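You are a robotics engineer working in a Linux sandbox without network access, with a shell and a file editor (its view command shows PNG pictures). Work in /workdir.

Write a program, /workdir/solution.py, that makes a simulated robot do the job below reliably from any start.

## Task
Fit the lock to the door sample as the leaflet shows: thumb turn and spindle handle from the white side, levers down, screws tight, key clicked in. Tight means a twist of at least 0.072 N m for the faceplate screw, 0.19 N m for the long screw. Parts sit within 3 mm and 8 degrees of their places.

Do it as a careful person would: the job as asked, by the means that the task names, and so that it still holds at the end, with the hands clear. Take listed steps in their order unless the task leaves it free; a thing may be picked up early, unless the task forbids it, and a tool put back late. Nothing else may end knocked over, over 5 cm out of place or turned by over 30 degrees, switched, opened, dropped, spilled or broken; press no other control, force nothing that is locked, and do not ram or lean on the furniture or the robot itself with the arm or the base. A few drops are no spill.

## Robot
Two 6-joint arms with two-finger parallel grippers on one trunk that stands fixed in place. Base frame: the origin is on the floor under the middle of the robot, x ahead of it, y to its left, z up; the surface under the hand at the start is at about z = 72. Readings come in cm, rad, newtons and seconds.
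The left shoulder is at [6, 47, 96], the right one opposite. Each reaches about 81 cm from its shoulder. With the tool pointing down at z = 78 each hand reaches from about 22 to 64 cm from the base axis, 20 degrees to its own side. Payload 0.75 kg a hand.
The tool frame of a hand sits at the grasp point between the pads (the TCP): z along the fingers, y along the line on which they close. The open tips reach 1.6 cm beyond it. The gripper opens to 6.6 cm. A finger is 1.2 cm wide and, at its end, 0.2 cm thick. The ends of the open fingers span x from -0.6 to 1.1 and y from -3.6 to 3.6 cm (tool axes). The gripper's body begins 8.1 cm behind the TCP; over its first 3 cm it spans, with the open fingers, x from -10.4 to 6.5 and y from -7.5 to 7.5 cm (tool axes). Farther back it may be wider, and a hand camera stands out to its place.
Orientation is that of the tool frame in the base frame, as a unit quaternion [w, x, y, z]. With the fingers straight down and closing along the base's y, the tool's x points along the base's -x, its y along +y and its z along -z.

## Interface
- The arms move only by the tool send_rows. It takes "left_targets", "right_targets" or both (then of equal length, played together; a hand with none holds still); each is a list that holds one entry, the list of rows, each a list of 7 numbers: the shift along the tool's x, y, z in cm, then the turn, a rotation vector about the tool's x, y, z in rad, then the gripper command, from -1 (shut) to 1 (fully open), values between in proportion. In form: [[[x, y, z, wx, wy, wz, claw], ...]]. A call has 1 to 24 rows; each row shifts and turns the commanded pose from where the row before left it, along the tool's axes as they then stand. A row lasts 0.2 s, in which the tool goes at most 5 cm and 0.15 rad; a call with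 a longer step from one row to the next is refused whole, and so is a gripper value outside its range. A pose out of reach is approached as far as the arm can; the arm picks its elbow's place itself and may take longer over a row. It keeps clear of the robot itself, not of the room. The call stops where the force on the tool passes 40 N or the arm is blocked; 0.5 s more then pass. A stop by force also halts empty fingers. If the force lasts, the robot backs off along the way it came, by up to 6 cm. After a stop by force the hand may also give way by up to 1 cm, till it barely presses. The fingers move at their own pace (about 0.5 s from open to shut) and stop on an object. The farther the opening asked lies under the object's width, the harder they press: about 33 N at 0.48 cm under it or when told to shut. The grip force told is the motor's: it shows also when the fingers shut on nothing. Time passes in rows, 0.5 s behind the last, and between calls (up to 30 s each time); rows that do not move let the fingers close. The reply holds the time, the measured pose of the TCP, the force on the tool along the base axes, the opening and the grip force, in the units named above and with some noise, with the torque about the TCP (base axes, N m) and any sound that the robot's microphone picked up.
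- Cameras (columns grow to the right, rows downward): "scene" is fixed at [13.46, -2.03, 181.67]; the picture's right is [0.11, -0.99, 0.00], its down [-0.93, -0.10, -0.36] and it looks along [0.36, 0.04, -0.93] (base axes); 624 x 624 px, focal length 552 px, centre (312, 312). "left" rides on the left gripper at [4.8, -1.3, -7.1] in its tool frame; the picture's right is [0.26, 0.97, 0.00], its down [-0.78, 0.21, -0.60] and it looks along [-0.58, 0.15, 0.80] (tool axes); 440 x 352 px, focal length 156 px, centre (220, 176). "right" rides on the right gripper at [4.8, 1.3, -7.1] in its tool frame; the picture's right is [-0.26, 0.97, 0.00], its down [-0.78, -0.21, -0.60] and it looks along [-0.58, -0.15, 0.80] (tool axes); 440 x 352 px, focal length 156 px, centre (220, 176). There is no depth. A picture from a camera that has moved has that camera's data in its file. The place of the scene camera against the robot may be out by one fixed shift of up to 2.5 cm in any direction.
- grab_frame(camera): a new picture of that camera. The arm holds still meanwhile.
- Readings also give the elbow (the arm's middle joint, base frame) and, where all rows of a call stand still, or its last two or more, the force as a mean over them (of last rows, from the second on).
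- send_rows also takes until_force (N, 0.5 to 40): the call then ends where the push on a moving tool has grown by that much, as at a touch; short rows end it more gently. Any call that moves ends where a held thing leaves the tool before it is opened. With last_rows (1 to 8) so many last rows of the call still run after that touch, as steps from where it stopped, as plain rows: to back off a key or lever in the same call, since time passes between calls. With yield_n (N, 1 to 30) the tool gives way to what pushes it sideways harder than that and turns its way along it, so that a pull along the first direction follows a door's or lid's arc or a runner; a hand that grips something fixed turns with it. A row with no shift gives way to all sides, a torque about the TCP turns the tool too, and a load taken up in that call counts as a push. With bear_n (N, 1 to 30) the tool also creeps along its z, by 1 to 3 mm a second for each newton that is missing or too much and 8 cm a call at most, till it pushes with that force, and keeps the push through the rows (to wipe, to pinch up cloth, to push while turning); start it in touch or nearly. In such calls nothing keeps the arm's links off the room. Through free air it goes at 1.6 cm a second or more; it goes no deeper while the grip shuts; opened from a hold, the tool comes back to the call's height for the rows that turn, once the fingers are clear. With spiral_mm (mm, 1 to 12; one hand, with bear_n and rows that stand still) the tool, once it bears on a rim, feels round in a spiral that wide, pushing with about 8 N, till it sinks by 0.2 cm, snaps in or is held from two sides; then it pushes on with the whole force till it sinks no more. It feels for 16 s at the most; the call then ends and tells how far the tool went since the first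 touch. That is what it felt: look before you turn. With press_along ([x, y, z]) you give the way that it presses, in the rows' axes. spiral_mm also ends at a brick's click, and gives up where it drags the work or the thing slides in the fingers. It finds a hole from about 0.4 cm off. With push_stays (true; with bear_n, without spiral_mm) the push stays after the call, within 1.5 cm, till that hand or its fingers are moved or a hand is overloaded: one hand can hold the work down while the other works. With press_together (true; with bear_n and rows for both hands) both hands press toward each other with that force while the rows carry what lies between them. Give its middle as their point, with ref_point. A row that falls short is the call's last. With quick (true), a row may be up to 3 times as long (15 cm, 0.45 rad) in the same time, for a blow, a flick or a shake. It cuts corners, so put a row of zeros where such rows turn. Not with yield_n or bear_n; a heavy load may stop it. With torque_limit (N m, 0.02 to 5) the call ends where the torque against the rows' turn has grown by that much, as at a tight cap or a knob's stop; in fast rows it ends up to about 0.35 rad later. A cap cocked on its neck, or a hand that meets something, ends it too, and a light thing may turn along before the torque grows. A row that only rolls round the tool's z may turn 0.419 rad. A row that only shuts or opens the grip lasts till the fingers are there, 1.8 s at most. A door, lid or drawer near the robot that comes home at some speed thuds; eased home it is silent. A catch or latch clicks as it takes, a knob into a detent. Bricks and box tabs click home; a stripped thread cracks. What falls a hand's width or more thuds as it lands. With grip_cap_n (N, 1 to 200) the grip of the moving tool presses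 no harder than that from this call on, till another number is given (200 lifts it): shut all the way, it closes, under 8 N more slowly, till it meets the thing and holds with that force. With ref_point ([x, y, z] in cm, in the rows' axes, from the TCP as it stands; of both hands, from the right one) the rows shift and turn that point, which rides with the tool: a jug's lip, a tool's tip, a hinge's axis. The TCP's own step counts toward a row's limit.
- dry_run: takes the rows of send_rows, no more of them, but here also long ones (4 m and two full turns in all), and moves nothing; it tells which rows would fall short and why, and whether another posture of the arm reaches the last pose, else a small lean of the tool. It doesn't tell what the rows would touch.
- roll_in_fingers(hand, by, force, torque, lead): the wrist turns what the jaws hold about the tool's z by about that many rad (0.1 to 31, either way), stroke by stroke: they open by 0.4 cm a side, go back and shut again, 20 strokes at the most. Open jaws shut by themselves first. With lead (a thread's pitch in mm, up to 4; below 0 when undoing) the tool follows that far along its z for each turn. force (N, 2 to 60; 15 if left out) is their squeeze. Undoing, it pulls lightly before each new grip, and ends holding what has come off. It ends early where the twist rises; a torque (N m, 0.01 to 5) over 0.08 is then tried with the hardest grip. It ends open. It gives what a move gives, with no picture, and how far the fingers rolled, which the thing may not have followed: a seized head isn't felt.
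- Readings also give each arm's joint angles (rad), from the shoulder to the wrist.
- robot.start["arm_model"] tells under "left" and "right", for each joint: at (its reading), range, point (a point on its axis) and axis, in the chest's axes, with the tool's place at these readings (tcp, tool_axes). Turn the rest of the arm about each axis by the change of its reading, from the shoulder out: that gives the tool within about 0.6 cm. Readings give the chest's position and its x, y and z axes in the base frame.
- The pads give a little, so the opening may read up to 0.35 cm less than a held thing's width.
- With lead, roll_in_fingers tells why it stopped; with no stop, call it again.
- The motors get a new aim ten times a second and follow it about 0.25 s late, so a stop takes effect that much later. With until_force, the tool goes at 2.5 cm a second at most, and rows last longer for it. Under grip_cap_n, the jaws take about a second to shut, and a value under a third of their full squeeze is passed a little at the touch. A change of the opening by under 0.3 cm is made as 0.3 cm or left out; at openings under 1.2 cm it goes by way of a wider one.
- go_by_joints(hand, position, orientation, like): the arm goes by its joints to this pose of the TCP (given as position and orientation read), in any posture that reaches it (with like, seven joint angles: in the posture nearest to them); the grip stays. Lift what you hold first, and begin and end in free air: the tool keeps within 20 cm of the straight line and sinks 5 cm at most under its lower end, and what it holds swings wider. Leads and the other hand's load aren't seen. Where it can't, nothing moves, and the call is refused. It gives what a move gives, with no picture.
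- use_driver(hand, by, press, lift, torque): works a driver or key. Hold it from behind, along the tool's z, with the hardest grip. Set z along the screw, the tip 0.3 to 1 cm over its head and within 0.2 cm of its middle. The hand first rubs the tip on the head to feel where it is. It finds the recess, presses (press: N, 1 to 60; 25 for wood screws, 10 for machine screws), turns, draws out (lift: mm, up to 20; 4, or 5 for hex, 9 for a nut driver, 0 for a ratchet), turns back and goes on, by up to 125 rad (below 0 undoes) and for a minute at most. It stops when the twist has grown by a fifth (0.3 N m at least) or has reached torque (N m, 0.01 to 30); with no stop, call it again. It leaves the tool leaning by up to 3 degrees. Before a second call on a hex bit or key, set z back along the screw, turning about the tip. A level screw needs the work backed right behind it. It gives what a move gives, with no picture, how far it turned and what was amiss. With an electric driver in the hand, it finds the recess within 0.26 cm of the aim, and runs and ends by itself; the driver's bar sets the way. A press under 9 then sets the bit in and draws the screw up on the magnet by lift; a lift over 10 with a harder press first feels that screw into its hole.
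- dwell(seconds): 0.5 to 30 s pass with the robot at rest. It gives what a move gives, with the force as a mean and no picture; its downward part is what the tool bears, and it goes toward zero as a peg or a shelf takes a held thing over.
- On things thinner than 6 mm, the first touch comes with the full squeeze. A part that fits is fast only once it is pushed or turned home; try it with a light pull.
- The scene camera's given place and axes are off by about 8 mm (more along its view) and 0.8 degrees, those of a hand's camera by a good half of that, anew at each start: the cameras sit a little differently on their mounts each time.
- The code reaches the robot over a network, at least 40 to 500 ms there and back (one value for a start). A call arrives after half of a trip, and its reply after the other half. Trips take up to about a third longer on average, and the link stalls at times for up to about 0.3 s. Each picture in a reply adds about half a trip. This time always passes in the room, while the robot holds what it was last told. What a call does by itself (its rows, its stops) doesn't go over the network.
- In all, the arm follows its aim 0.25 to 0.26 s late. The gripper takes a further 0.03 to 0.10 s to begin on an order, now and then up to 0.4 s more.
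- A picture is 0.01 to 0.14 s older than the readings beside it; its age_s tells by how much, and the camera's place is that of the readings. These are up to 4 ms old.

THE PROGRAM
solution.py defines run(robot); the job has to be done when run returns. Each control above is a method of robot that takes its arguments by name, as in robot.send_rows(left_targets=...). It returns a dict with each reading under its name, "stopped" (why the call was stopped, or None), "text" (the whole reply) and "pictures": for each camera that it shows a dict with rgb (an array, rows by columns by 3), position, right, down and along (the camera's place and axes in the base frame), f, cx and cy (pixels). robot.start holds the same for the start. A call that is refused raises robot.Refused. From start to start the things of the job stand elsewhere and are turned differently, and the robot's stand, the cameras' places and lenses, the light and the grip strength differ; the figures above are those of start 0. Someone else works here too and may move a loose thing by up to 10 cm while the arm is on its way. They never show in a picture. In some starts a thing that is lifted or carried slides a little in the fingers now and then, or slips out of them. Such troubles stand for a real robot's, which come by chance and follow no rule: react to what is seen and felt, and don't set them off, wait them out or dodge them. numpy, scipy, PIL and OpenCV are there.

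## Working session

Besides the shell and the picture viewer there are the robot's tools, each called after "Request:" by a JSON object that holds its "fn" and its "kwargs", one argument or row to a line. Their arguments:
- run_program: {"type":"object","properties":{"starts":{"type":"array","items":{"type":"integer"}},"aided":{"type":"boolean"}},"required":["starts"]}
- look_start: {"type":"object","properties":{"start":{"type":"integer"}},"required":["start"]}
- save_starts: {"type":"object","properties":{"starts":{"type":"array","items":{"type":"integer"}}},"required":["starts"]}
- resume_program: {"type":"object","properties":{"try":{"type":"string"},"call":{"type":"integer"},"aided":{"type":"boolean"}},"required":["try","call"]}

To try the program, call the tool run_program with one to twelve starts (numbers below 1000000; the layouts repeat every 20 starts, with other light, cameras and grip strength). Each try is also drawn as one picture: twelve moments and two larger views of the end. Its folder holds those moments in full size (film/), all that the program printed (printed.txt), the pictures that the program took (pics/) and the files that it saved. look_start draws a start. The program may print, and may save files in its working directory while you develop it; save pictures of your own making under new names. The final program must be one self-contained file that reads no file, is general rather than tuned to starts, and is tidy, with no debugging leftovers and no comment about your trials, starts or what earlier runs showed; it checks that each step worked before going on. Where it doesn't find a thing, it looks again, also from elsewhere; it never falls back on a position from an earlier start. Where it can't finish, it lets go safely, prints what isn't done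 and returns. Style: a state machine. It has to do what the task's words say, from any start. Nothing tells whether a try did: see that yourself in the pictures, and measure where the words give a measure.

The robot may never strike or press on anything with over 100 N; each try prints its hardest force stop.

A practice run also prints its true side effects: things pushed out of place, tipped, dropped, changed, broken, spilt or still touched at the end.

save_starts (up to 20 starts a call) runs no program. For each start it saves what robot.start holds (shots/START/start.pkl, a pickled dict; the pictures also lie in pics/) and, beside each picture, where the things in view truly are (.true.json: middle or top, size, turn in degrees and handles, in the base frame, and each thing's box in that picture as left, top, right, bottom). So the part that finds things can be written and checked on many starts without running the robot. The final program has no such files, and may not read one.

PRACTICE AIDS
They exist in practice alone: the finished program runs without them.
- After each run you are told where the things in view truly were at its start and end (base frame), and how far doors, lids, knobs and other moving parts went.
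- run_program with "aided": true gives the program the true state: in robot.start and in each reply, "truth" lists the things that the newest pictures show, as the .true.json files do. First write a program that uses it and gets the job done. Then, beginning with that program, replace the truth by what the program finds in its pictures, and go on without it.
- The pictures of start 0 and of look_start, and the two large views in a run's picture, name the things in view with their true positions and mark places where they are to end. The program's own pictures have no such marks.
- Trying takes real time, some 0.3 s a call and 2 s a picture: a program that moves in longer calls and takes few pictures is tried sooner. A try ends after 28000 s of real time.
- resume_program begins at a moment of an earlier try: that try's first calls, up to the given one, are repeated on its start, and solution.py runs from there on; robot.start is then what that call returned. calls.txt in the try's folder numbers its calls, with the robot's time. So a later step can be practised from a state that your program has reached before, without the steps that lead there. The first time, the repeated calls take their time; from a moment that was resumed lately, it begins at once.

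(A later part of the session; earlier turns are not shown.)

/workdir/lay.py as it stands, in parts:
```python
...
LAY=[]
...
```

```bash
cd /workdir && cat e0.py e1.py e3.py e5.py e6.py e10.py lay.py t_r.py dev.py fs.py
```

```text
NAMES = {'door': 'door sample', 'lock': 'mortise lock', 'holder': 'lock holder', 'cylinder': 'lock cylinder', 'key': 'door key', 'driver': 'electric cross screwdriver', 'block': 'tool block', 'stand': 'screw stand', 'spindle': 'spindle handle', 'socket': 'socket handle'}
def survey(job):
    pics = []
    for arm in job.scene.arms:
        g = -arm.sense
        for p in ([40, 20 * g, 106], [46, 36 * g, 106]):
            arm.follow([arm.nearest(pose(p, axes(-Z, -X)), arm.joints)]); arm.look()
    for a, n in NAMES.items():
        t = getattr(job, a); where = true_pose(n); B = both(where[:3, :3])
        t.reset(None, where, B.T @ lying(.3, 2) @ B); t.known = True
    for s, y, z in zip(job.screws, (4, 0, -4), (1.45, 1.45, 1.75)):
        s.reset(job.stand, pose((0, y, z)), doubt(.02, [.5, .5, 0])); s.known = True
    D = job.door.pose
    pts = place(D, [(x, y, z) for x in (-12, 0, 12) for y in (-2, 2) for z in (12, 18.5)])
    for arm in job.scene.arms:
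        g = -arm.sense
        for d, r in (([.3, -.6 * g, -.7], 22), ([.1, -.9 * g, -.3], 20)):
            arm.travel(arm.vantage(pts, d, r)); job.see(arm, job.door)
        print(arm.name, 'offsets', np.degrees(arm.links.offsets), 'sag', arm.friction.sag * 1e3, 'drag', arm.friction.drag * 1e3)
        arm.travel(arm.nearest(pose([36, 36 * g, 106], axes(-Z, -X)), np.array([.3, .3, 1.3, 0, 1.5, .3])))

def home(arm):
    g = -arm.sense
    arm.travel(arm.nearest(pose([34, 40 * g, 108], axes(-Z, -X)), np.array([.3, .3, 1.3, 0, 1.5, .3])))

def door_points(job, xs=(-12, 0, 12), zs=(12, 18.5)):
    return place(job.door.pose, [(x, y, z) for x in xs for y in (-2, 2) for z in zs])

def drag(job, x):
    door = job.door; arm = job.left if door.pose[1, 3] > 1 else job.right
    shift = (x - door.pose[0, 3]) * X
    grasp, standoff = job.choose(arm, door, fan((-12, 0, 11), Y, X, (35, 42, 50)), 6.6, [shifted(door.pose, shift)])
    job.take(arm, door, grasp, standoff, 6.6, 3.94)
    print('left', arm.haul(shifted(arm.tool.pose, shift), 30, force=4))
    p0 = arm.tool.pose; arm.rest(); print('rest', fmt(difference(arm.tool.pose, p0)), arm.force, DEV['clock']); job.let_go(arm, 6.6); door.reset(None, pose(np.r_[door.pose[:2, 3], BENCH], turn(Z * heading(door.pose))), lying(.3, 2))
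    arm.line(arm.tool.pose @ pose(-4 * Z))
    arm.travel(arm.vantage(door_points(job), [.3, .6 * arm.sense, -.7], 22)); job.see(arm, door); print('door', door.pose[:3, 3], np.degrees(heading(door.pose)))

def grid(thing, n=24):
    b = thing.shape.balls(thing.pose)[:, :3]; return b[::max(1, len(b) // n)]

def spun(where, n=72):
    return [where @ pose((0, 0, 0), turn(Z * a)) for a in np.arange(n) * 2 * np.pi / n]

def bear(arm, way, force, rows=3, **k):
    r = arm.call(arm.robot.send_rows, **{arm.name + '_targets': [[[0, 0, 0, 0, 0, 0, arm.claw]] * rows]}, bear_n=force, press_along=(way @ arm.measured[:3, :3]).tolist(), **k)
    return r

def upright(where, like):
    return pose(where[:3, 3], axes(where[:3, 2], like[:3, 0]))

def tr(name):
    t = DEV['truth'].get(name); return t and (t['centre'], {k: v for k, v in t.items() if k not in ('centre', 'name', 'size', 'foot_top_z', 'box')})

def peek(arm, *words):
    arm.look(); return ' '.join('%s%s%s' % (t['name'][-6:], t['centre'], [v for k, v in t.items() if k not in ('centre', 'name', 'size', 'foot_top_z', 'box')]) for t in DEV['last'] if any(w in t['name'] for w in words))

def T(*words):
    return [(t['centre'], t.get('tilt')) for t in DEV['last'] if any(w in t['name'] for w in words)]

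def zoom(arm, point, name, r=40):
    p = arm.look(); u, v = p.project(np.asarray(point))[0].astype(int); u, v = np.clip(u, r, 440 - r), np.clip(v, r, 352 - r)
    im = cv2.resize(p.rgb[v - r:v + r, u - r:u + r].astype(np.uint8), (400, 400), interpolation=cv2.INTER_CUBIC)
    cv2.imwrite('%s.png' % name, im[:, :, ::-1])

def get_driver(job):
    arm, driver = job.right, job.driver
    arm.travel(arm.vantage(grid(driver), [.8, .3, -.4], 20)); job.see(arm, driver, job.block)
    opts = [(h, a, yaw + off, off) for h in (14, 15.5) for a in (10, 16, 22) for yaw in (0, 90, 180, 270) for off in (-16, -8, 0, 8, 16)]
    grasps = [pinch((0, 0, h), np.cos(a * DEG) * turn(Z * y * DEG)[:, 0] - np.sin(a * DEG) * Z, -turn(Z * y * DEG)[:, 1], .9) for h, a, y, off in opts]
    prefer = np.array([-.08 * abs(off) - .08 * a - .2 * h for h, a, y, off in opts])
    grasp, standoff = job.choose(arm, driver, grasps, 6.6, [shifted(driver.pose, 8 * Z)], prefer, back=5); print(grasp[:3].ravel(), standoff)
    job.take(arm, driver, grasp, standoff, 6.6, 4.3)
    driver.loosen(doubt(.1, 1.5, lever=(0, 0, -14)))
    arm.line(shifted(arm.tool.pose, 8 * Z), free=False); job.see(arm, driver)

def reshape(job):
    job.door.shape = door_shape(job.lock.parent is job.door); job.lock.shape = lock_shape(); job.cylinder.shape = cylinder_shape(); job.key.shape = key_shape()
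    job.driver.shape = driver_shape(); job.spindle.shape = handle_shape(True); job.socket.shape = handle_shape(False); job.fingers.shape = Shape()
    job.holder.shape = block_shape((-5, -3, 0), (5, 3, 4)); job.block.shape = block_shape((-3.5, -5.25, 0), (3.5, 5.25, 7)); job.stand.shape = block_shape((-2, -6, -4.5), (2, 6, 0))
    for a in job.scene.arms: a.friction.usual = Friction().usual
    for s, l in zip(job.screws, (2.4, 2.4, 5.8)): s.shape = screw_shape(l)

def TT(*words):
    return [(t['centre'], t['yaw'], t.get('tilt')) for t in DEV['last'] if any(w in t['name'] for w in words)]

def align(job, arm, eye, seat, way, tip, h, tol=.05):
    thing = arm.load
    job.see(eye, job.door, thing); job.see(arm, job.door, thing)
    at = lambda h: job.door.pose @ pose(-h * way) @ seat @ inverse(thing.local)
    frame = axes(job.door.pose[:3, :3] @ way, X)
    t = doubt([tol, tol, .15], [1, 1, 1], frame, arm.tool.pose[:3, 3] - place(thing.pose, tip)); c = DEV['calls']
    arm.line(at(h)); ok = arm.settle(at(h), t)
    miss = lambda h: fmt(carry(place(thing.pose, tip) - arm.tool.pose[:3, 3]) @ difference(arm.tool.pose, at(h)))
    print('align', h, ok, DEV['calls'] - c, miss(h))
    return at, miss

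def trial_entries(job, arm, seat, way, tip, entry, plan, over=.55):
    thing, door = arm.load, job.door
    at = lambda h: door.pose @ pose(-h * way) @ seat @ inverse(thing.local)
    frame = axes(door.pose[:3, :3] @ way, X)
    def tipoff(): return frame.T @ (place(thing.pose, tip) - place(door.pose @ pose(-entry * way) @ seat, tip))
    for k, (dx, dy) in enumerate(plan):
        off = frame @ [dx, dy, 0]; log = []
        arm.lean(shifted(at(entry + .3), off), np.zeros(3)); arm.line(shifted(at(entry + 1), off))
        if k % 3 == 0: thing.loosen(doubt(.02, [1, .2, .2], lever=-place(inverse(thing.local), [.35, 0, 1.1]))); job.see(arm, thing)
        for h in (.6, .25):
            arm.follow(arm.track([shifted(at(entry + h), off)])); log.append(tipoff())
        arm.follow(arm.track([shifted(at(entry - over), off)]), pace=.06, free=False); log.append(tipoff())
        print(dx, dy, 'IN ' if log[-1][2] > .6 * over else '-- ', *log, '%.0fs' % DEV['clock'])
    print(arm.friction.sag * 1e3, arm.friction.drag * 1e3)

def slide(arm, shift, n=1):
    step = (np.asarray(shift) @ arm.command[:3, :3] / n).round(2)
    arm.command = arm.command @ pose(step * n); arm.aim = postures(arm.sense, inverse(arm.shoulder) @ arm.command)[int(arm.aim[4] < 0)]
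    arm.send([[*step.tolist(), 0, 0, 0, arm.claw]] * n)

def enter(job, arm, seat, way, tip, entry, over=.55, tries=8, eye=None):
    thing, door = arm.load, job.door
    at = lambda h: door.pose @ pose(-h * way) @ seat @ inverse(thing.local)
    frame = axes(door.pose[:3, :3] @ way, X)
    def tipoff(): return frame.T @ (place(thing.pose, tip) - place(door.pose @ pose(-entry * way) @ seat, tip))
    for k, dy in enumerate([0, 0, .07, -.07, .14, -.14, 0, 0][:tries]):
        off = frame @ [-.05 * abs(way[1]), dy, 0]; log = []
        arm.line(shifted(at(entry + 1), off))
        if eye: job.see(eye, door, thing)
        job.see(arm, door, thing)
        for h in (.6, .25):
            arm.follow(arm.track([shifted(at(entry + h), off)])); log.append(tipoff())
        arm.follow(arm.track([shifted(at(entry - over), off)]), pace=.06, free=False); log.append(tipoff())
        print('enter', dy, *log)
        if log[-1][2] > .55 * over: return at, tipoff
        arm.lean(shifted(at(entry + .3), off), np.zeros(3))
    raise Trouble('no entry')

_lean = Arm.lean
def _logged_lean(self, goal, force, ahead=False):
    _lean(self, goal, force, ahead)
    if DEV.get('lean'): print('   lean', self.name[0], force.round(1), fmt(difference(self.tool.pose, goal)), self.force.round(0))
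Arm.lean = _logged_lean

def touch(job, arm, thing, point, way, spread=(0, 20, 35)):
    F = axes(way, Z)
    opts = [(a, b, r) for a in spread for b in range(0, 360, 45) for r in range(0, 360, 30)]
    tips = []
    for a, b, r in opts:
        R = F @ turn(Z * b * DEG) @ turn(X * a * DEG) @ turn(Z * r * DEG); tips.append(pose(point - R @ [.35, 0, 1.7], R))
    grasp, standoff = job.choose(arm, thing, tips, 0.0, prefer=np.array([-.04 * a for a, b, r in opts]), back=3)
    arm.grip(0); arm.travel(standoff); job.see(arm, job.door)
    arm.line(shifted(thing.pose @ grasp, -.7 * thing.pose[:3, :3] @ way)); arm.line(thing.pose @ grasp, free=False)
    return thing.pose @ grasp
def develop(job):
    survey(job); checkpoint(job, 'surveyed')
    arm, eye, door, lock = job.left, job.right, job.door, job.lock
    arm.travel(arm.vantage(grid(lock), lock.pose[:3, :3] @ [0, -.6, -.8], 17)); job.see(arm, lock)
    at = lambda h: door.pose @ pose((0, 0, DOOR_TOP + h))
    grasp, standoff = job.choose(arm, lock, fan((-.385, 0, 1.15), X, -Y, (25, 35, 45, 55), .9), 5.2, [at(11), at(0)])
    DEV['verbose'] = True
    job.take(arm, lock, grasp, standoff, 5.2, 3.53); print('w', arm.opening)
    lock.loosen(doubt(.1, 2))
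    arm.line(shifted(arm.tool.pose, 6 * Z), free=False); job.see(arm, lock)
    arm.travel(arm.nearest(at(11) @ inverse(lock.local), arm.joints), pace=3, tilt=20); checkpoint(job, 'lockheld')
    pts = np.vstack([door_points(job, (-11, 0, 11), (18.5,)), place(at(8), [(-7.5, 0, -7.4), (7.5, 0, -7.4), (-11, 0, 0), (11, 0, 0)])])
    eye.travel(eye.vantage(pts, [.3, .8, -.55], 17))
    tol = doubt([.08, .07, .3], [2, 1, .5], lever=(0, 0, 8.5))
    for h in (9.5, 8.5, 7.8):
        job.see(eye, door, lock)
        goal = at(h) @ inverse(lock.local); c = DEV['calls']
        arm.line(goal); print(arm.settle(goal, tol), DEV['calls'] - c, fmt(difference(goal, arm.tool.pose)))
    print(arm.friction.sag * 1e3, arm.friction.drag * 1e3, arm.give(arm.joints) * 1e3)
    checkpoint(job, 'lockover')
    r = arm.call(arm.robot.send_rows, left_targets=[[[0, 0, 0, 0, 0, 0, -1]] * 3], bear_n=6, spiral_mm=3, press_along=(-arm.measured[2, :3]).tolist())
    print(fmt(difference(at(0), lock.pose)), DEV['clock'], arm.force)
    lock.loosen(doubt(.1, 1)); job.see(eye, lock); print('miss', fmt(difference(at(0), lock.pose)))
def develop(job):
    arm, eye, door, lock = job.left, job.right, job.door, job.lock
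    at = lambda h: door.pose @ pose((0, 0, DOOR_TOP + h))
    for k in range(3):
        r = arm.call(arm.robot.send_rows, left_targets=[[[0, 0, 0, 0, 0, 0, -1]] * 3], bear_n=6, press_along=(-arm.measured[2, :3]).tolist(), **(dict(spiral_mm=3) if k < 2 else {}))
        print(fmt(difference(at(0), lock.pose)), DEV['clock'], arm.force)
        print([l for l in r['text'].split('\n') if not l.startswith(('right_', 'chest', 'truth', 'left_j', 'left_el', 'left_po', 'left_or', 'left_gr'))], list(r))
    arm.rest(); print(fmt(difference(at(0), lock.pose)), DEV['clock'], arm.force)
    job.let_go(arm, 5.2, door); arm.line(arm.tool.pose @ pose(-4 * Z)); lock.loosen(doubt(.1, .5))
    door.shape = door_shape(True)
    job.see(eye, lock); print('miss', fmt(difference(at(0), lock.pose)))
    home(arm)
    eye.travel(eye.vantage(door_points(job, (-11, 0, 11), (18.5,)), [.3, .5, -.8], 15)); job.see(eye, door, lock);  print('miss', fmt(difference(at(0), lock.pose)))
    checkpoint(job, 'lockin')
def develop(job):
    arm, eye, door, lock, stand = job.right, job.left, job.door, job.lock, job.stand
    arm.travel(arm.vantage(grid(stand), [.7, .2, -.65], 12)); job.see(arm, stand, *job.screws)
    for i, side in ((0, -1), (1, 1)):
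        s = job.screws[i]; home(eye)
        hole = lambda h: door.pose @ pose((side * PILOT_X, 0, DOOR_TOP + 2.4 + h))
        opts = [(a, y) for a in (30, 38, 46) for y in range(0, 360, 15)]
        grasps = [pinch((0, 0, -.1), np.cos(a * DEG) * turn(Z * y * DEG)[:, 0] - np.sin(a * DEG) * Z, turn(Z * y * DEG)[:, 1], 1.25) for a, y in opts]
        grasp, standoff = job.choose(arm, s, grasps, 2.2, [shifted(s.pose, 2 * Z)], np.array([-.05 * a for a, y in opts]), back=3); print(grasp[:3].ravel(), standoff)
        job.take(arm, s, grasp, standoff, 2.2, .86); print('w', arm.opening); zoom(arm, s.pose[:3, 3], 'a%d0' % i)
        s.loosen(doubt(.08, [5, 5, 0]))
        arm.line(shifted(arm.tool.pose, 2.5 * Z), free=False); job.see(arm, s); print(T('faceplate'))
        where, q = job.stance(arm, spun(hole(2))); print(q); arm.travel(q, tilt=40)
        eye.travel(eye.vantage(place(hole(0), [(0, 0, 1.5), (0, 0, -2.4), (2, 0, -2.4), (-2, 0, -2.4)]), [.5, -.6, -.6], 11))
        checkpoint(job, 'screw%d' % i)
        for h in (1., .3):
            job.see(eye, door, lock, s); job.see(arm, s)
            at = lambda h: upright(hole(h), s.pose) @ inverse(s.local)
            tol = doubt([.07, .07, .15], [2, 2, 10], lever=2.4 * Z); c = DEV['calls']
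            arm.line(at(h)); print(arm.settle(at(h), tol), DEV['calls'] - c, fmt(difference(at(h), arm.tool.pose)))
        zoom(eye, hole(-2)[:3, 3], 'a%d1' % i)
        for h in (0, -.3, -.6, -.9, -1.2):
            arm.lean(at(h), np.zeros(3), ahead=True); miss = difference(at(h), arm.tool.pose); print(h, fmt(miss), arm.force)
            if miss[2] < -.35: break
        zoom(eye, hole(-2)[:3, 3], 'a%d2' % i); print(T('faceplate'))
        arm.relax(); job.let_go(arm, 2.2, door); arm.line(arm.tool.pose @ pose(-3 * Z)); zoom(eye, hole(-2)[:3, 3], 'a%d3' % i); print(T('faceplate'))
    checkpoint(job, 'screwsset')
def develop(job):
    arm, eye, door, lock, driver = job.right, job.left, job.door, job.lock, job.driver
    s = job.screws[0]; s.reset(door, pose((-PILOT_X, 0, DOOR_TOP + .9)), doubt(.04, [2, 2, 0])); job.screws[1].known = False
    home(eye); get_driver(job)
    where, q = job.stance(arm, spun(s.pose @ pose((0, 0, 2)))); print(q); arm.travel(q, tilt=25)
    eye.travel(eye.vantage(place(s.pose, [(0, 0, 8), (0, 0, 0), (2, 0, -1), (-2, 0, -1)]), [.5, -.7, -.4], 12))
    checkpoint(job, 'driverover')
    at = lambda h: upright(s.pose @ pose((0, 0, h)), driver.pose) @ inverse(driver.local)
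    for h in (1, .2):
        job.see(eye, door, lock, s, driver)
        tol = doubt([.05, .05, .15], [1.2, 1.2, 10], lever=arm.tool.pose[:3, 3] - driver.pose[:3, 3]); c = DEV['calls']
        arm.line(at(h)); print(arm.settle(at(h), tol), DEV['calls'] - c, fmt(difference(at(h), arm.tool.pose)))
    checkpoint(job, 'driveron')
    rel = lambda: fmt(difference(driver.pose, upright(s.pose, driver.pose)))
    def show(tag):
        zoom(eye, s.pose[:3, 3], 'z%03d' % DEV['calls']); L = DEV['last']; sc = [t for t in L if t['name'] == 'faceplate screw' and t['centre'][0] < 50]; sh = [t for t in L if 'shaft' in t['name']]
        print(tag, rel(), arm.force, arm.torque, [(t['centre'], t['yaw'], t['tilt']) for t in sc], [[v for k, v in t.items() if k not in ('centre', 'name', 'size', 'foot_top_z', 'box')][2:4] for t in sh], DEV['clock'])
    for f in (0, 0, 4, 8, 12, 15, 15, 15, 15, 15, 15):
        arm.lean(at(min(-.2, (driver.pose[2, 3] - s.pose[2, 3]) - .05)), -f * Z, ahead=True); show(f)
def develop(job):
    arm, eye, door, cyl, key = job.left, job.right, job.door, job.cylinder, job.key
    seat = pose((CYLINDER_X, 0, HOLE_HEIGHT)); at = lambda h: door.pose @ pose(h * Y) @ seat; tip = (-.8, -3.1, 0)
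    grasp, standoff = job.choose(arm, cyl, fan((0, 4.8, 0), X, -Y, (25, 30, 35, 40, 50), 1.0), 4.6, [at(7.5), at(0)])
    job.take(arm, cyl, grasp, standoff, 4.6, 3.1)
    arm.line(shifted(arm.tool.pose, 3 * Z), free=False); job.see(arm, cyl)
    arm.travel(arm.nearest(at(8.5) @ inverse(cyl.local), arm.joints), pace=3)
    eye.travel(eye.vantage(place(at(7), [(0, -3, 0), (0, 5, 0), (-2.5, -3, 0), (0, -5, 0), (7, -4, 0)]), [.8, -.3, -.5], 14))
    at, tipoff = enter(job, arm, seat, -Y, tip, 6.02, eye=eye)
    left = arm.haul(at(-.2), 3, stride=.6); print('left', left, tipoff())
    if left > .8: return
    arm.relax(); job.let_go(arm, 4.6, door); arm.line(arm.tool.pose @ pose(-4 * Z)); cyl.loosen(doubt(.1, 1))
    job.see(arm, door, cyl); home(eye); home(arm)
    checkpoint(job, 'cylin')
    def gap(n):
        arm.travel(arm.vantage(place(door.pose, [(-3.5, 3.2, 14.7), (-3.5, 3.2, 15.5)]), [.3, -.06, -1], 11)); zoom(arm, place(door.pose, (-3.5, 3.2, 14.7)), 'a%d' % n, 40); job.see(arm, door, cyl); print(TT('lock cylinder', 'door s'), cyl.local[:3, 3])
    gap(0); home(arm)
    b = touch(job, eye, door, np.array([-3.5, -1.97, 17]), Y)
    p = touch(job, arm, cyl, np.array([0, 5.88, 0]), -Y)
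    DEV['lean'] = True
    for f in (4, 8, 12, 16, 20):
        eye.lean(b, f * Y); arm.lean(p, -f * Y)
    for f in (12, 4, 0):
        arm.lean(p, -f * Y); eye.lean(b, f * Y)
    eye.line(eye.tool.pose @ pose(-3 * Z)); arm.line(arm.tool.pose @ pose(-3 * Z)); cyl.loosen(doubt([0, .2, 0], 0)); home(eye)
    gap(1); eye.grip(6.6); arm.grip(6.6); home(arm)
    checkpoint(job, 'cylhome')
import json,glob,numpy as np
LAY=[]
for s in range(20):
    T={}
    for f in glob.glob('/workdir/shots/%d/pics/*.true.json'%s):
        d=json.load(open(f)); d=d['things'] if isinstance(d,dict) and 'things' in d else d
        for t in d: T[t['name']]=t
    LAY.append(T)
if __name__=='__main__':
    for s,T in enumerate(LAY):
        def f(n,o=90):
            t=T.get(n); return '%3.0f %3.0f %4.0f'%(t['centre'][0],t['centre'][1],(t['yaw']+o+180)%360-180) if t else ' '*12
        print('%2d'%s,' | '.join([f('door sample')[:7],f('mortise lock'),f('lock cylinder'),f('cylinder rest')[7:],f('spindle handle',0),f('socket handle',0),f('door key'),f('screw stand'),f('electric cross screwdriver'),f('leaflet')]))
from dev import *
from lay import LAY
exec(open('src/70_job.py').read())
def ok(sense,T): return leeway(postures(sense,inverse(pose((6,-47*sense,96)))@T)).max(0)
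def need(sense,where,pt,level,closing):
    for m in range(0,70,3):
        for sg in (1,-1):
            R=turn(Z*m*sg*DEG); G=np.array(fan(pt,R@closing,R@level,(25,30,35),1.0))[::1]
            G=np.array([g for g in G if g[2,0]<0])
            T=where@G; j=postures(sense,inverse(pose((6,-47*sense,96)))@T); e=np.nan_to_num(j[...,2],nan=0)
            if ((leeway(j)>0.08)).any(): return m*sg
for s,T in enumerate(LAY):
    c=T['lock cylinder']['centre']; k=T['door key']; kw=pose(k['centre'],turn(Z*(k['yaw']+90)*DEG))@pose((0,.15,0))
    print(s,c[:2],[need(-1,pose(c,turn(Z*y*DEG))@pose((.5,-1.4,0)),(0,4.8,0),-Y,X) for y in (-25,-10,0,10,25)],'| key',k['centre'][:2],round(k['yaw']+90),need(1,kw,(0,-1.7,0),Y,X),'C',need(1,kw,(0,-.15,0),X,Y))
import glob,pickle,time,sys,os
for f in sorted(glob.glob('/workdir/src/[1-5]*.py')): exec(compile(open(f).read(),f,'exec'))
np.set_printoptions(precision=3, suppress=True, linewidth=170)
from sheet import *
def campose(p):
    R=np.column_stack([p['right'],p['down'],p['along']]); u,_,vt=np.linalg.svd(R); return pose(p['position'],u@vt)
def overlay(pic,items,s=3,box=None,pad=12):
    S=[Sighting(pic,sh,T) for sh,T in items]
    px=np.vstack([x.pixels for x in S]+[np.zeros((0,2))])
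    H,W=pic.free.shape
    if box is None: box=(0,0,W,H) if len(px)==0 else (max(0,int(px[:,0].min())-pad),max(0,int(px[:,1].min())-pad),min(W,int(px[:,0].max())+pad),min(H,int(px[:,1].max())+pad))
    if s>20: s=s/max(box[2]-box[0],box[3]-box[1])
    im=crop(pic.rgb.astype(np.uint8),*box,s)
    for x in S:
        if len(x.pixels)==0: continue
        o,c=x.measure(2)
        for (u,v),oo,cc in zip(x.pixels,o,c):
            cv2.circle(im,(int(((u-box[0]+.5)*s-.5)*8),int(((v-box[1]+.5)*s-.5)*8)),8,(0,255,0) if abs(oo)<.8 and cc>.4 else (255,0,255),-1,cv2.LINE_AA,3)
    return im
def bundle(build,P,names,obs,iters=6,sig=.15,poses=True):
    """obs: list of dict(pic,pose,cov,[args]); fits params and poses"""
    P=dict(P); P0=dict(P)
    for it in range(iters):
        n=len(names); A=np.eye(n)/sig**2; b=np.array([(P0[k]-P[k])/sig**2 for k in names]); keep=[]; cache={}
        reach=[4,3,3,2][min(it,3)]
        for o in obs:
            a=o.get('args',())
            if a not in cache: cache[a]=(build(P,*a),[build({**P,k:P[k]+1e-4},*a) for k in names])
            sh,alt=cache[a]; T=o['pose']; S=Sighting(o['pic'],sh,T,o.get('solids',()))
            if len(S.index)<10: continue
            off,cl=S.measure(reach); eye=place(inverse(T),o['pic'].eye); base=sh.edges_from(eye)[0]
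            Jp=np.zeros((len(off),n))
            for k,s2 in enumerate(alt):
                r=s2.edges_from(eye)[0]
                if len(r)==len(base): Jp[:,k]=(S.across[:,:3]*((r[S.index,:3]-base[S.index,:3])@T[:3,:3].T)).sum(1)/1e-4
            w=S.weights*cl/(1+(off/(.3*reach))**2)
            pr=np.linalg.inv(o['cov']); H=S.across.T@(S.across*w[:,None])+pr; B=S.across.T@(Jp*w[:,None]); g=S.across.T@(w*off)+pr@difference(o.get('guess',T),T)
            A+=Jp.T@(Jp*w[:,None])-B.T@np.linalg.solve(H,B); b+=Jp.T@(w*off)-B.T@np.linalg.solve(H,g); keep.append((o,H,B,g))
            o['support']=np.average(cl*np.exp(-.5*(off/.8)**2),weights=S.weights)
        d=np.linalg.solve(A,b)
        for k,x in zip(names,d): P[k]+=x
        for o,H,B,g in keep: o['pose']=nudged(o['pose'],np.linalg.solve(H,g-B@d))
    sd=np.sqrt(np.diag(np.linalg.inv(A)))
    print(' '.join('%s=%.3f(%.3f)'%(k,P[k],s) for k,s in zip(names,sd)))
    print('support',np.array([o.get('support',0) for o in obs]).round(2))
    return P

def fitpics(run,name=None,ns=None):
    out=[]
    for d in pickle.load(open(glob.glob('runs/%03d*'%run if isinstance(run,int) else 'runs/'+run)[0]+'/fits.pkl','rb')):
        if (name and d['name']!=name) or (ns is not None and d['n'] not in ns): continue
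        if d['rgb'].ndim<3: d['rgb']=cv2.imdecode(d['rgb'],1)
        p=Picture(dict(rgb=d['rgb'],f=d.get('f',156),cx=220,cy=176),d['camera']); p.free=np.unpackbits(d['free']).reshape(352,440).astype(bool)
        out.append({**d,'pic':p})
    return out
import sys,glob,cv2
from sheet import sheet
run=glob.glob('runs/%03d*'%int(sys.argv[1].split('_')[0])+('start'+sys.argv[1].split('_')[1] if '_' in sys.argv[1] else ''))[0]; ims=[]
for a in sys.argv[2:]:
    if a.replace('-','').isdigit():
        r=[int(x) for x in a.split('-')]; ims+=[run+'/fits/%03d.jpg'%i for i in range(r[0],r[-1]+1)]
    else: ims+=sorted(glob.glob(run+'/'+a))
sheet([cv2.imread(f)[:,:,::-1] for f in ims],min(3,len(ims)))
```

View /workdir/start0/pics/000_scene.png

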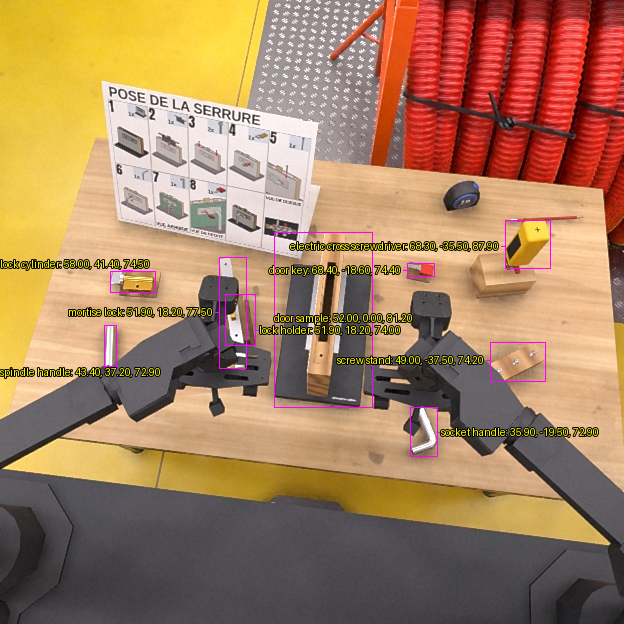

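```bash
cd /workdir && python3 lay.py; python3 t_r.py; python3 -c "
from lay import LAY
for k,t in LAY[0].items(): print(t)
"; cat sheet.py; ls runs | tail -50 | tr '\n' ' '
```

```text
 0  52   0 |  52  18   18 |  58  41  -64 |       |  43  37   12 |  36 -20   26 |  68 -19   -8 |  49 -38   33 |  68 -36   13 |             
 1  52  -5 |  51  13   21 |  50  32  -63 |       |  37  31   -2 |  35 -20    4 |  50 -25   -3 |  48 -36    9 |  60 -37   14 |             
 2  57   5 |  48  20  -18 |  67  45  -82 |       |  46  42    5 |  40 -14  -10 |  64 -19    7 |  42 -33    8 |  58 -34   22 |             
 3  57   0 |  48  19   -5 |  63  37  -73 |       |  48  40   34 |  43 -14   -6 |  60 -19  -17 |  44 -35   -3 |  59 -40   -6 |             
 4  57  -5 |  48  12  -26 |  66  34  -32 |       |  51  36   19 |  50 -22   27 |  67 -18    3 |  45 -35    2 |              |             
 5  57   5 |  55  26  -16 |  55  42  -85 |       |  40  41   -7 |  53 -15   21 |  67 -17   -3 |  44 -32  -14 |  57 -27   11 |             
 6  52  10 |  58  28   -9 |  62  42  -56 |    11 |  38  49    7 |  40  -9    0 |  54 -10   27 |  45 -24   14 |  56 -29  -36 |             
 7  57  -5 |  54  16   12 |  58  32  -84 |       |  45  34   -8 |  41 -22   27 |  62 -29   -1 |  44 -35   -4 |              |             
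 8  57  -5 |  61  17   16 |  67  31  -59 |       |  46  33  -20 |  50 -28   20 |  55 -19   10 |  54 -41  -13 |  70 -37    0 |             
 9  52   0 |  53  20  -10 |  57  38  -33 |       |  41  35  -32 |  45 -19   33 |  59 -15  -29 |  47 -38  -14 |  66 -34    2 |             
10  57   5 |  63  25   22 |  61  44  -55 |       |  48  43   23 |  40 -12   16 |  53 -18   -9 |  44 -32   39 |  56 -30   16 |             
11  52   0 |  42  17  -12 |  54  43  -88 |   -21 |  42  35    2 |  47 -22    7 |  68 -18   -3 |  46 -39   -5 |  67 -33  -19 |             
12  52   0 |  40  18  -16 |  56  26  -53 |       |  37  39   -8 |  41 -18  -10 |  55 -20   37 |  47 -32  -21 |  66 -36   21 |             
13  57  -5 |  55  17   13 |  59  38 -103 |       |  39  31   -8 |  53 -22  -16 |  70 -20    4 |  47 -38  -14 |  65 -36   19 |             
14  57   5 |  56  22  -25 |  61  42  -75 |    -8 |  47  36    0 |  49 -11  -32 |  66 -13   36 |  42 -32   27 |  57 -31  -36 |             
15  52   5 |  58  22   26 |  51  47 -100 |       |  37  38  -14 |  46 -10  -10 |  63 -15  -39 |  46 -35  -28 |  60 -27  -29 |             
16         |  54  24   -8 |  70  36  -51 |       |  53  42   29 |  50  -9    9 |  60 -20   16 |  46 -26   36 |              |             
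17  57   0 |  45  22   -1 |  58  41  -95 |       |  45  38   -1 |  50 -15   10 |  66 -16    6 |              |              |             
18  57  -5 |  54   9    5 |  56  35  -75 |    -8 |  41  26   11 |  45 -23   20 |  58 -18   -9 |  45 -36  -13 |  61 -37   -7 |             
19  57   5 |  58  25  -31 |  60  45  -33 |       |  46  44   21 |  42 -18   17 |  53 -16   30 |  45 -33  -15 |  58 -33   34 |             
0 [58.0, 41.4] [36, 18, 6, 0, 0] | key [68.4, -18.6] -8 -36 C 15
1 [49.5, 31.5] [0, 0, 0, 0, 0] | key [50.5, -25.0] -3 0 C 0
2 [66.7, 45.1] [69, 51, 39, 27, 9] | key [64.3, -18.7] 7 -33 C 0
3 [62.9, 37.3] [48, 33, 21, 9, 0] | key [59.9, -18.6] -17 0 C 0
4 [65.7, 34.1] [57, 39, 27, 15, 0] | key [67.1, -17.9] 3 -42 C 0
5 [55.3, 42.5] [27, 12, 0, 0, 0] | key [67.0, -17.1] -3 -36 C 6
6 [62.0, 42.2] [51, 33, 21, 9, 0] | key [54.3, -10.3] 27 -27 C 0
7 [57.5, 32.1] [30, 12, 0, 0, 0] | key [62.3, -28.9] -1 -12 C 0
8 [67.3, 31.0] [63, 45, 33, 21, 3] | key [55.2, -18.8] 10 -3 C 0
9 [57.4, 38.4] [33, 15, 3, 0, 0] | key [59.3, -14.9] -29 0 C 12
10 [61.4, 44.5] [51, 33, 21, 9, 0] | key [53.3, -18.4] -9 0 C 0
11 [54.2, 43.0] [24, 9, 0, 0, 0] | key [67.6, -18.3] -3 -36 C 6
12 [56.3, 26.3] [24, 6, 0, 0, 0] | key [54.8, -20.4] 37 -30 C 0
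13 [58.9, 38.3] [36, 18, 6, 0, 0] | key [70.2, -19.8] 4 -60 C 15
14 [61.2, 42.2] [48, 30, 18, 6, 0] | key [66.3, -13.1] 36 None C 0
15 [51.3, 47.1] [21, 3, 0, 0, 0] | key [63.3, -15.0] -39 0 C 33
16 [70.4, 36.3] [None, 60, 48, 36, 15] | key [60.5, -19.6] 16 -27 C 0
17 [57.5, 41.0] [33, 18, 6, 0, 0] | key [66.3, -15.8] 6 -45 C 0
18 [55.5, 34.9] [24, 6, 0, 0, 0] | key [58.0, -18.4] -9 0 C 0
19 [60.5, 45.1] [48, 30, 18, 6, 0] | key [53.0, -16.1] 30 -21 C 0
{'name': 'mortise lock', 'centre': [51.9, 18.2, 77.5], 'size': [2.2, 23.0, 9.5], 'yaw': -72.0, 'tilt': 0, 'foot_top_z': [72.8, 82.3], 'box': [205, 136, 219, 212]}
{'name': 'lock cylinder', 'centre': [58.0, 41.4, 74.5], 'size': [2.5, 4.0, 9.0], 'yaw': -154.0, 'tilt': 90, 'foot_top_z': [73.2, 75.8], 'box': [263, 191, 275, 202]}
{'name': 'spindle handle', 'centre': [43.4, 37.2, 72.9], 'size': [11.8, 1.9, 13.2], 'yaw': 12.0, 'tilt': 90, 'foot_top_z': [72.0, 73.9], 'box': [269, 135, 318, 167]}
{'name': 'socket handle', 'centre': [35.9, -19.5, 72.9], 'size': [11.8, 1.9, 5.6], 'yaw': 26.0, 'tilt': 90, 'foot_top_z': [72.0, 73.9], 'box': [0, 0, 56, 85]}
{'name': 'door key', 'centre': [68.4, -18.6, 74.4], 'size': [0.8, 2.5, 5.5], 'yaw': -98.0, 'tilt': 90, 'foot_top_z': [74.0, 74.8]}
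{'name': 'door sample', 'centre': [52.0, 0.0, 81.2], 'size': [17.0, 29.0, 18.5], 'yaw': -90.0, 'tilt': 0, 'foot_top_z': [72.0, 90.5], 'box': [79, 75, 188, 240]}
{'name': 'lock holder', 'centre': [51.9, 18.2, 74.0], 'size': [6.0, 10.0, 4.0], 'yaw': -72.0, 'tilt': 0, 'foot_top_z': [72.0, 76.0], 'box': [202, 147, 224, 185]}
{'name': 'screw stand', 'centre': [49.0, -37.5, 74.2], 'size': [12.0, 4.0, 4.5], 'yaw': -57.0, 'tilt': 0, 'foot_top_z': [72.0, 76.5]}
{'name': 'electric cross screwdriver', 'centre': [68.3, -35.5, 87.9], 'size': [4.2, 4.2, 13.4], 'yaw': -77.0, 'tilt': 0, 'foot_top_z': [81.2, 94.6]}
import pickle,cv2,numpy as np
def sheet(ims,cols,out='v/a.png',labels=None):
    H=max(i.shape[0] for i in ims);W=max(i.shape[1] for i in ims)
    ims=[cv2.copyMakeBorder(np.ascontiguousarray(i),0,H-i.shape[0],0,W-i.shape[1],0) for i in ims]
    if labels:
        for i,l in zip(ims,labels): cv2.putText(i,str(l),(3,14),0,.5,(255,0,255),1)
    while len(ims)%cols: ims.append(np.zeros_like(ims[0]))
    cv2.imwrite(out,np.vstack([np.hstack(ims[i:i+cols]) for i in range(0,len(ims),cols)])[:,:,::-1])
def crop(im,x0,y0,x1,y1,s): return cv2.resize(im[y0:y1,x0:x1],None,fx=s,fy=s,interpolation=cv2.INTER_CUBIC)
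def load(run): return pickle.load(open(f'runs/{run}/log.pkl','rb'))
002_start1 003_start0 004_start0 005_start0 006_start0 007_start0 008_start0 008_start11 008_start18 009_start0 010_start0 011_start2 012_start2 013_start2 014_start2 015_start0 016_start0 017_start0 018_start0 019_start0 020_start0 021_start0 022_start0 023_start0 024_start0 025_start0 026_start0 027_start0 028_start0 029_start0 030_start0 031_start0 032_start0 033_start0 034_start0 035_start0 036_start0 037_start0 038_start0 039_start0 040_start0 041_start0 042_start0 043_start0 
```

```bash
cd /workdir
cat runs/033_start0/printed.txt | cut -c1-200 | head -30; ls runs/033_start0 runs/033_start0/pics | tr '\n' ' '; python3 fs.py 33 0-5
```

```text
  fit0 c63 l cylinder sup 0.62 ext 250 [0.28 -0.18 -0.10 | 0.3 0.1 0.2] chi 1.6
  fit1 c66 l cylinder sup 0.47 ext 223 [-0.28 0.09 0.13 | -0.1 0.2 0.0] chi 2.8
  fit2 c69 l cylinder sup 0.64 ext 225 [0.07 0.25 -0.06 | 0.2 0.2 0.2] chi 2.1
  fit3 c72 r key sup 0.58 ext 132 [-0.14 -0.15 -0.16 | 0.0 0.2 1.7] chi 1.5
  fit4 c75 r key sup 0.57 ext 113 [0.09 0.19 -0.06 | 0.1 0.1 -0.1] chi 2.0
  fit5 c78 r key sup 0.57 ext 111 [-0.04 -0.10 -0.03 | -0.2 0.1 -0.1] chi 1.0
{'name': 'lock cylinder', 'centre': [58.0, 41.4, 74.5], 'size': [2.5, 4.0, 9.0], 'yaw': -154.0, 'tilt': 90, 'foot_top_z': [73.2, 75.8]}
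{'name': 'cylinder rest', 'centre': [58.5, 40.4, 73.0], 'size': [8.0, 6.0, 2.0], 'yaw': -87.0, 'tilt': 0, 'foot_top_z': [72.0, 74.0]}
{'name': 'door key', 'centre': [68.4, -18.6, 74.4], 'size': [0.8, 2.5, 5.5], 'yaw': -98.0, 'tilt': 90, 'foot_top_z': [74.0, 74.8]}
{'name': 'key rest', 'centre': [68.3, -18.7, 73.0], 'size': [5.0, 4.0, 2.0], 'yaw': -98.0, 'tilt': 0, 'foot_top_z': [72.0, 74.0]}
[[ 1.   -0.06  0.   58.84]
 [ 0.06  1.   -0.   40.09]
 [-0.    0.    1.   74.49]
 [ 0.    0.    0.    1.  ]] [[  0.99   0.11   0.    68.42]
 [ -0.11   0.99  -0.   -18.52]
 [ -0.    -0.     1.    74.39]
 [  0.     0.     0.     1.  ]]
== seen  call 79  t=166.6  cpu 4
cpu 4
runs/033_start0: c0.png c1.png c2.png calls.txt ck_seen.pkl film film.png fits fits.pkl k0.png k1.png k2.png log.pkl pics printed.txt solution.py  runs/033_start0/pics: 078_right.json 078_right.png 083_left.json 083_left.png 084_left.json 084_left.png 087_left.json 087_left.png 088_left.json 088_left.png 090_left.json 090_left.png 091_left.json 091_left.png 094_right.json 094_right.png 095_right.json 095_right.png 097_right.json 097_right.png 098_right.json 098_right.png 100_right.json 100_right.png 101_right.json 101_right.png 
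```

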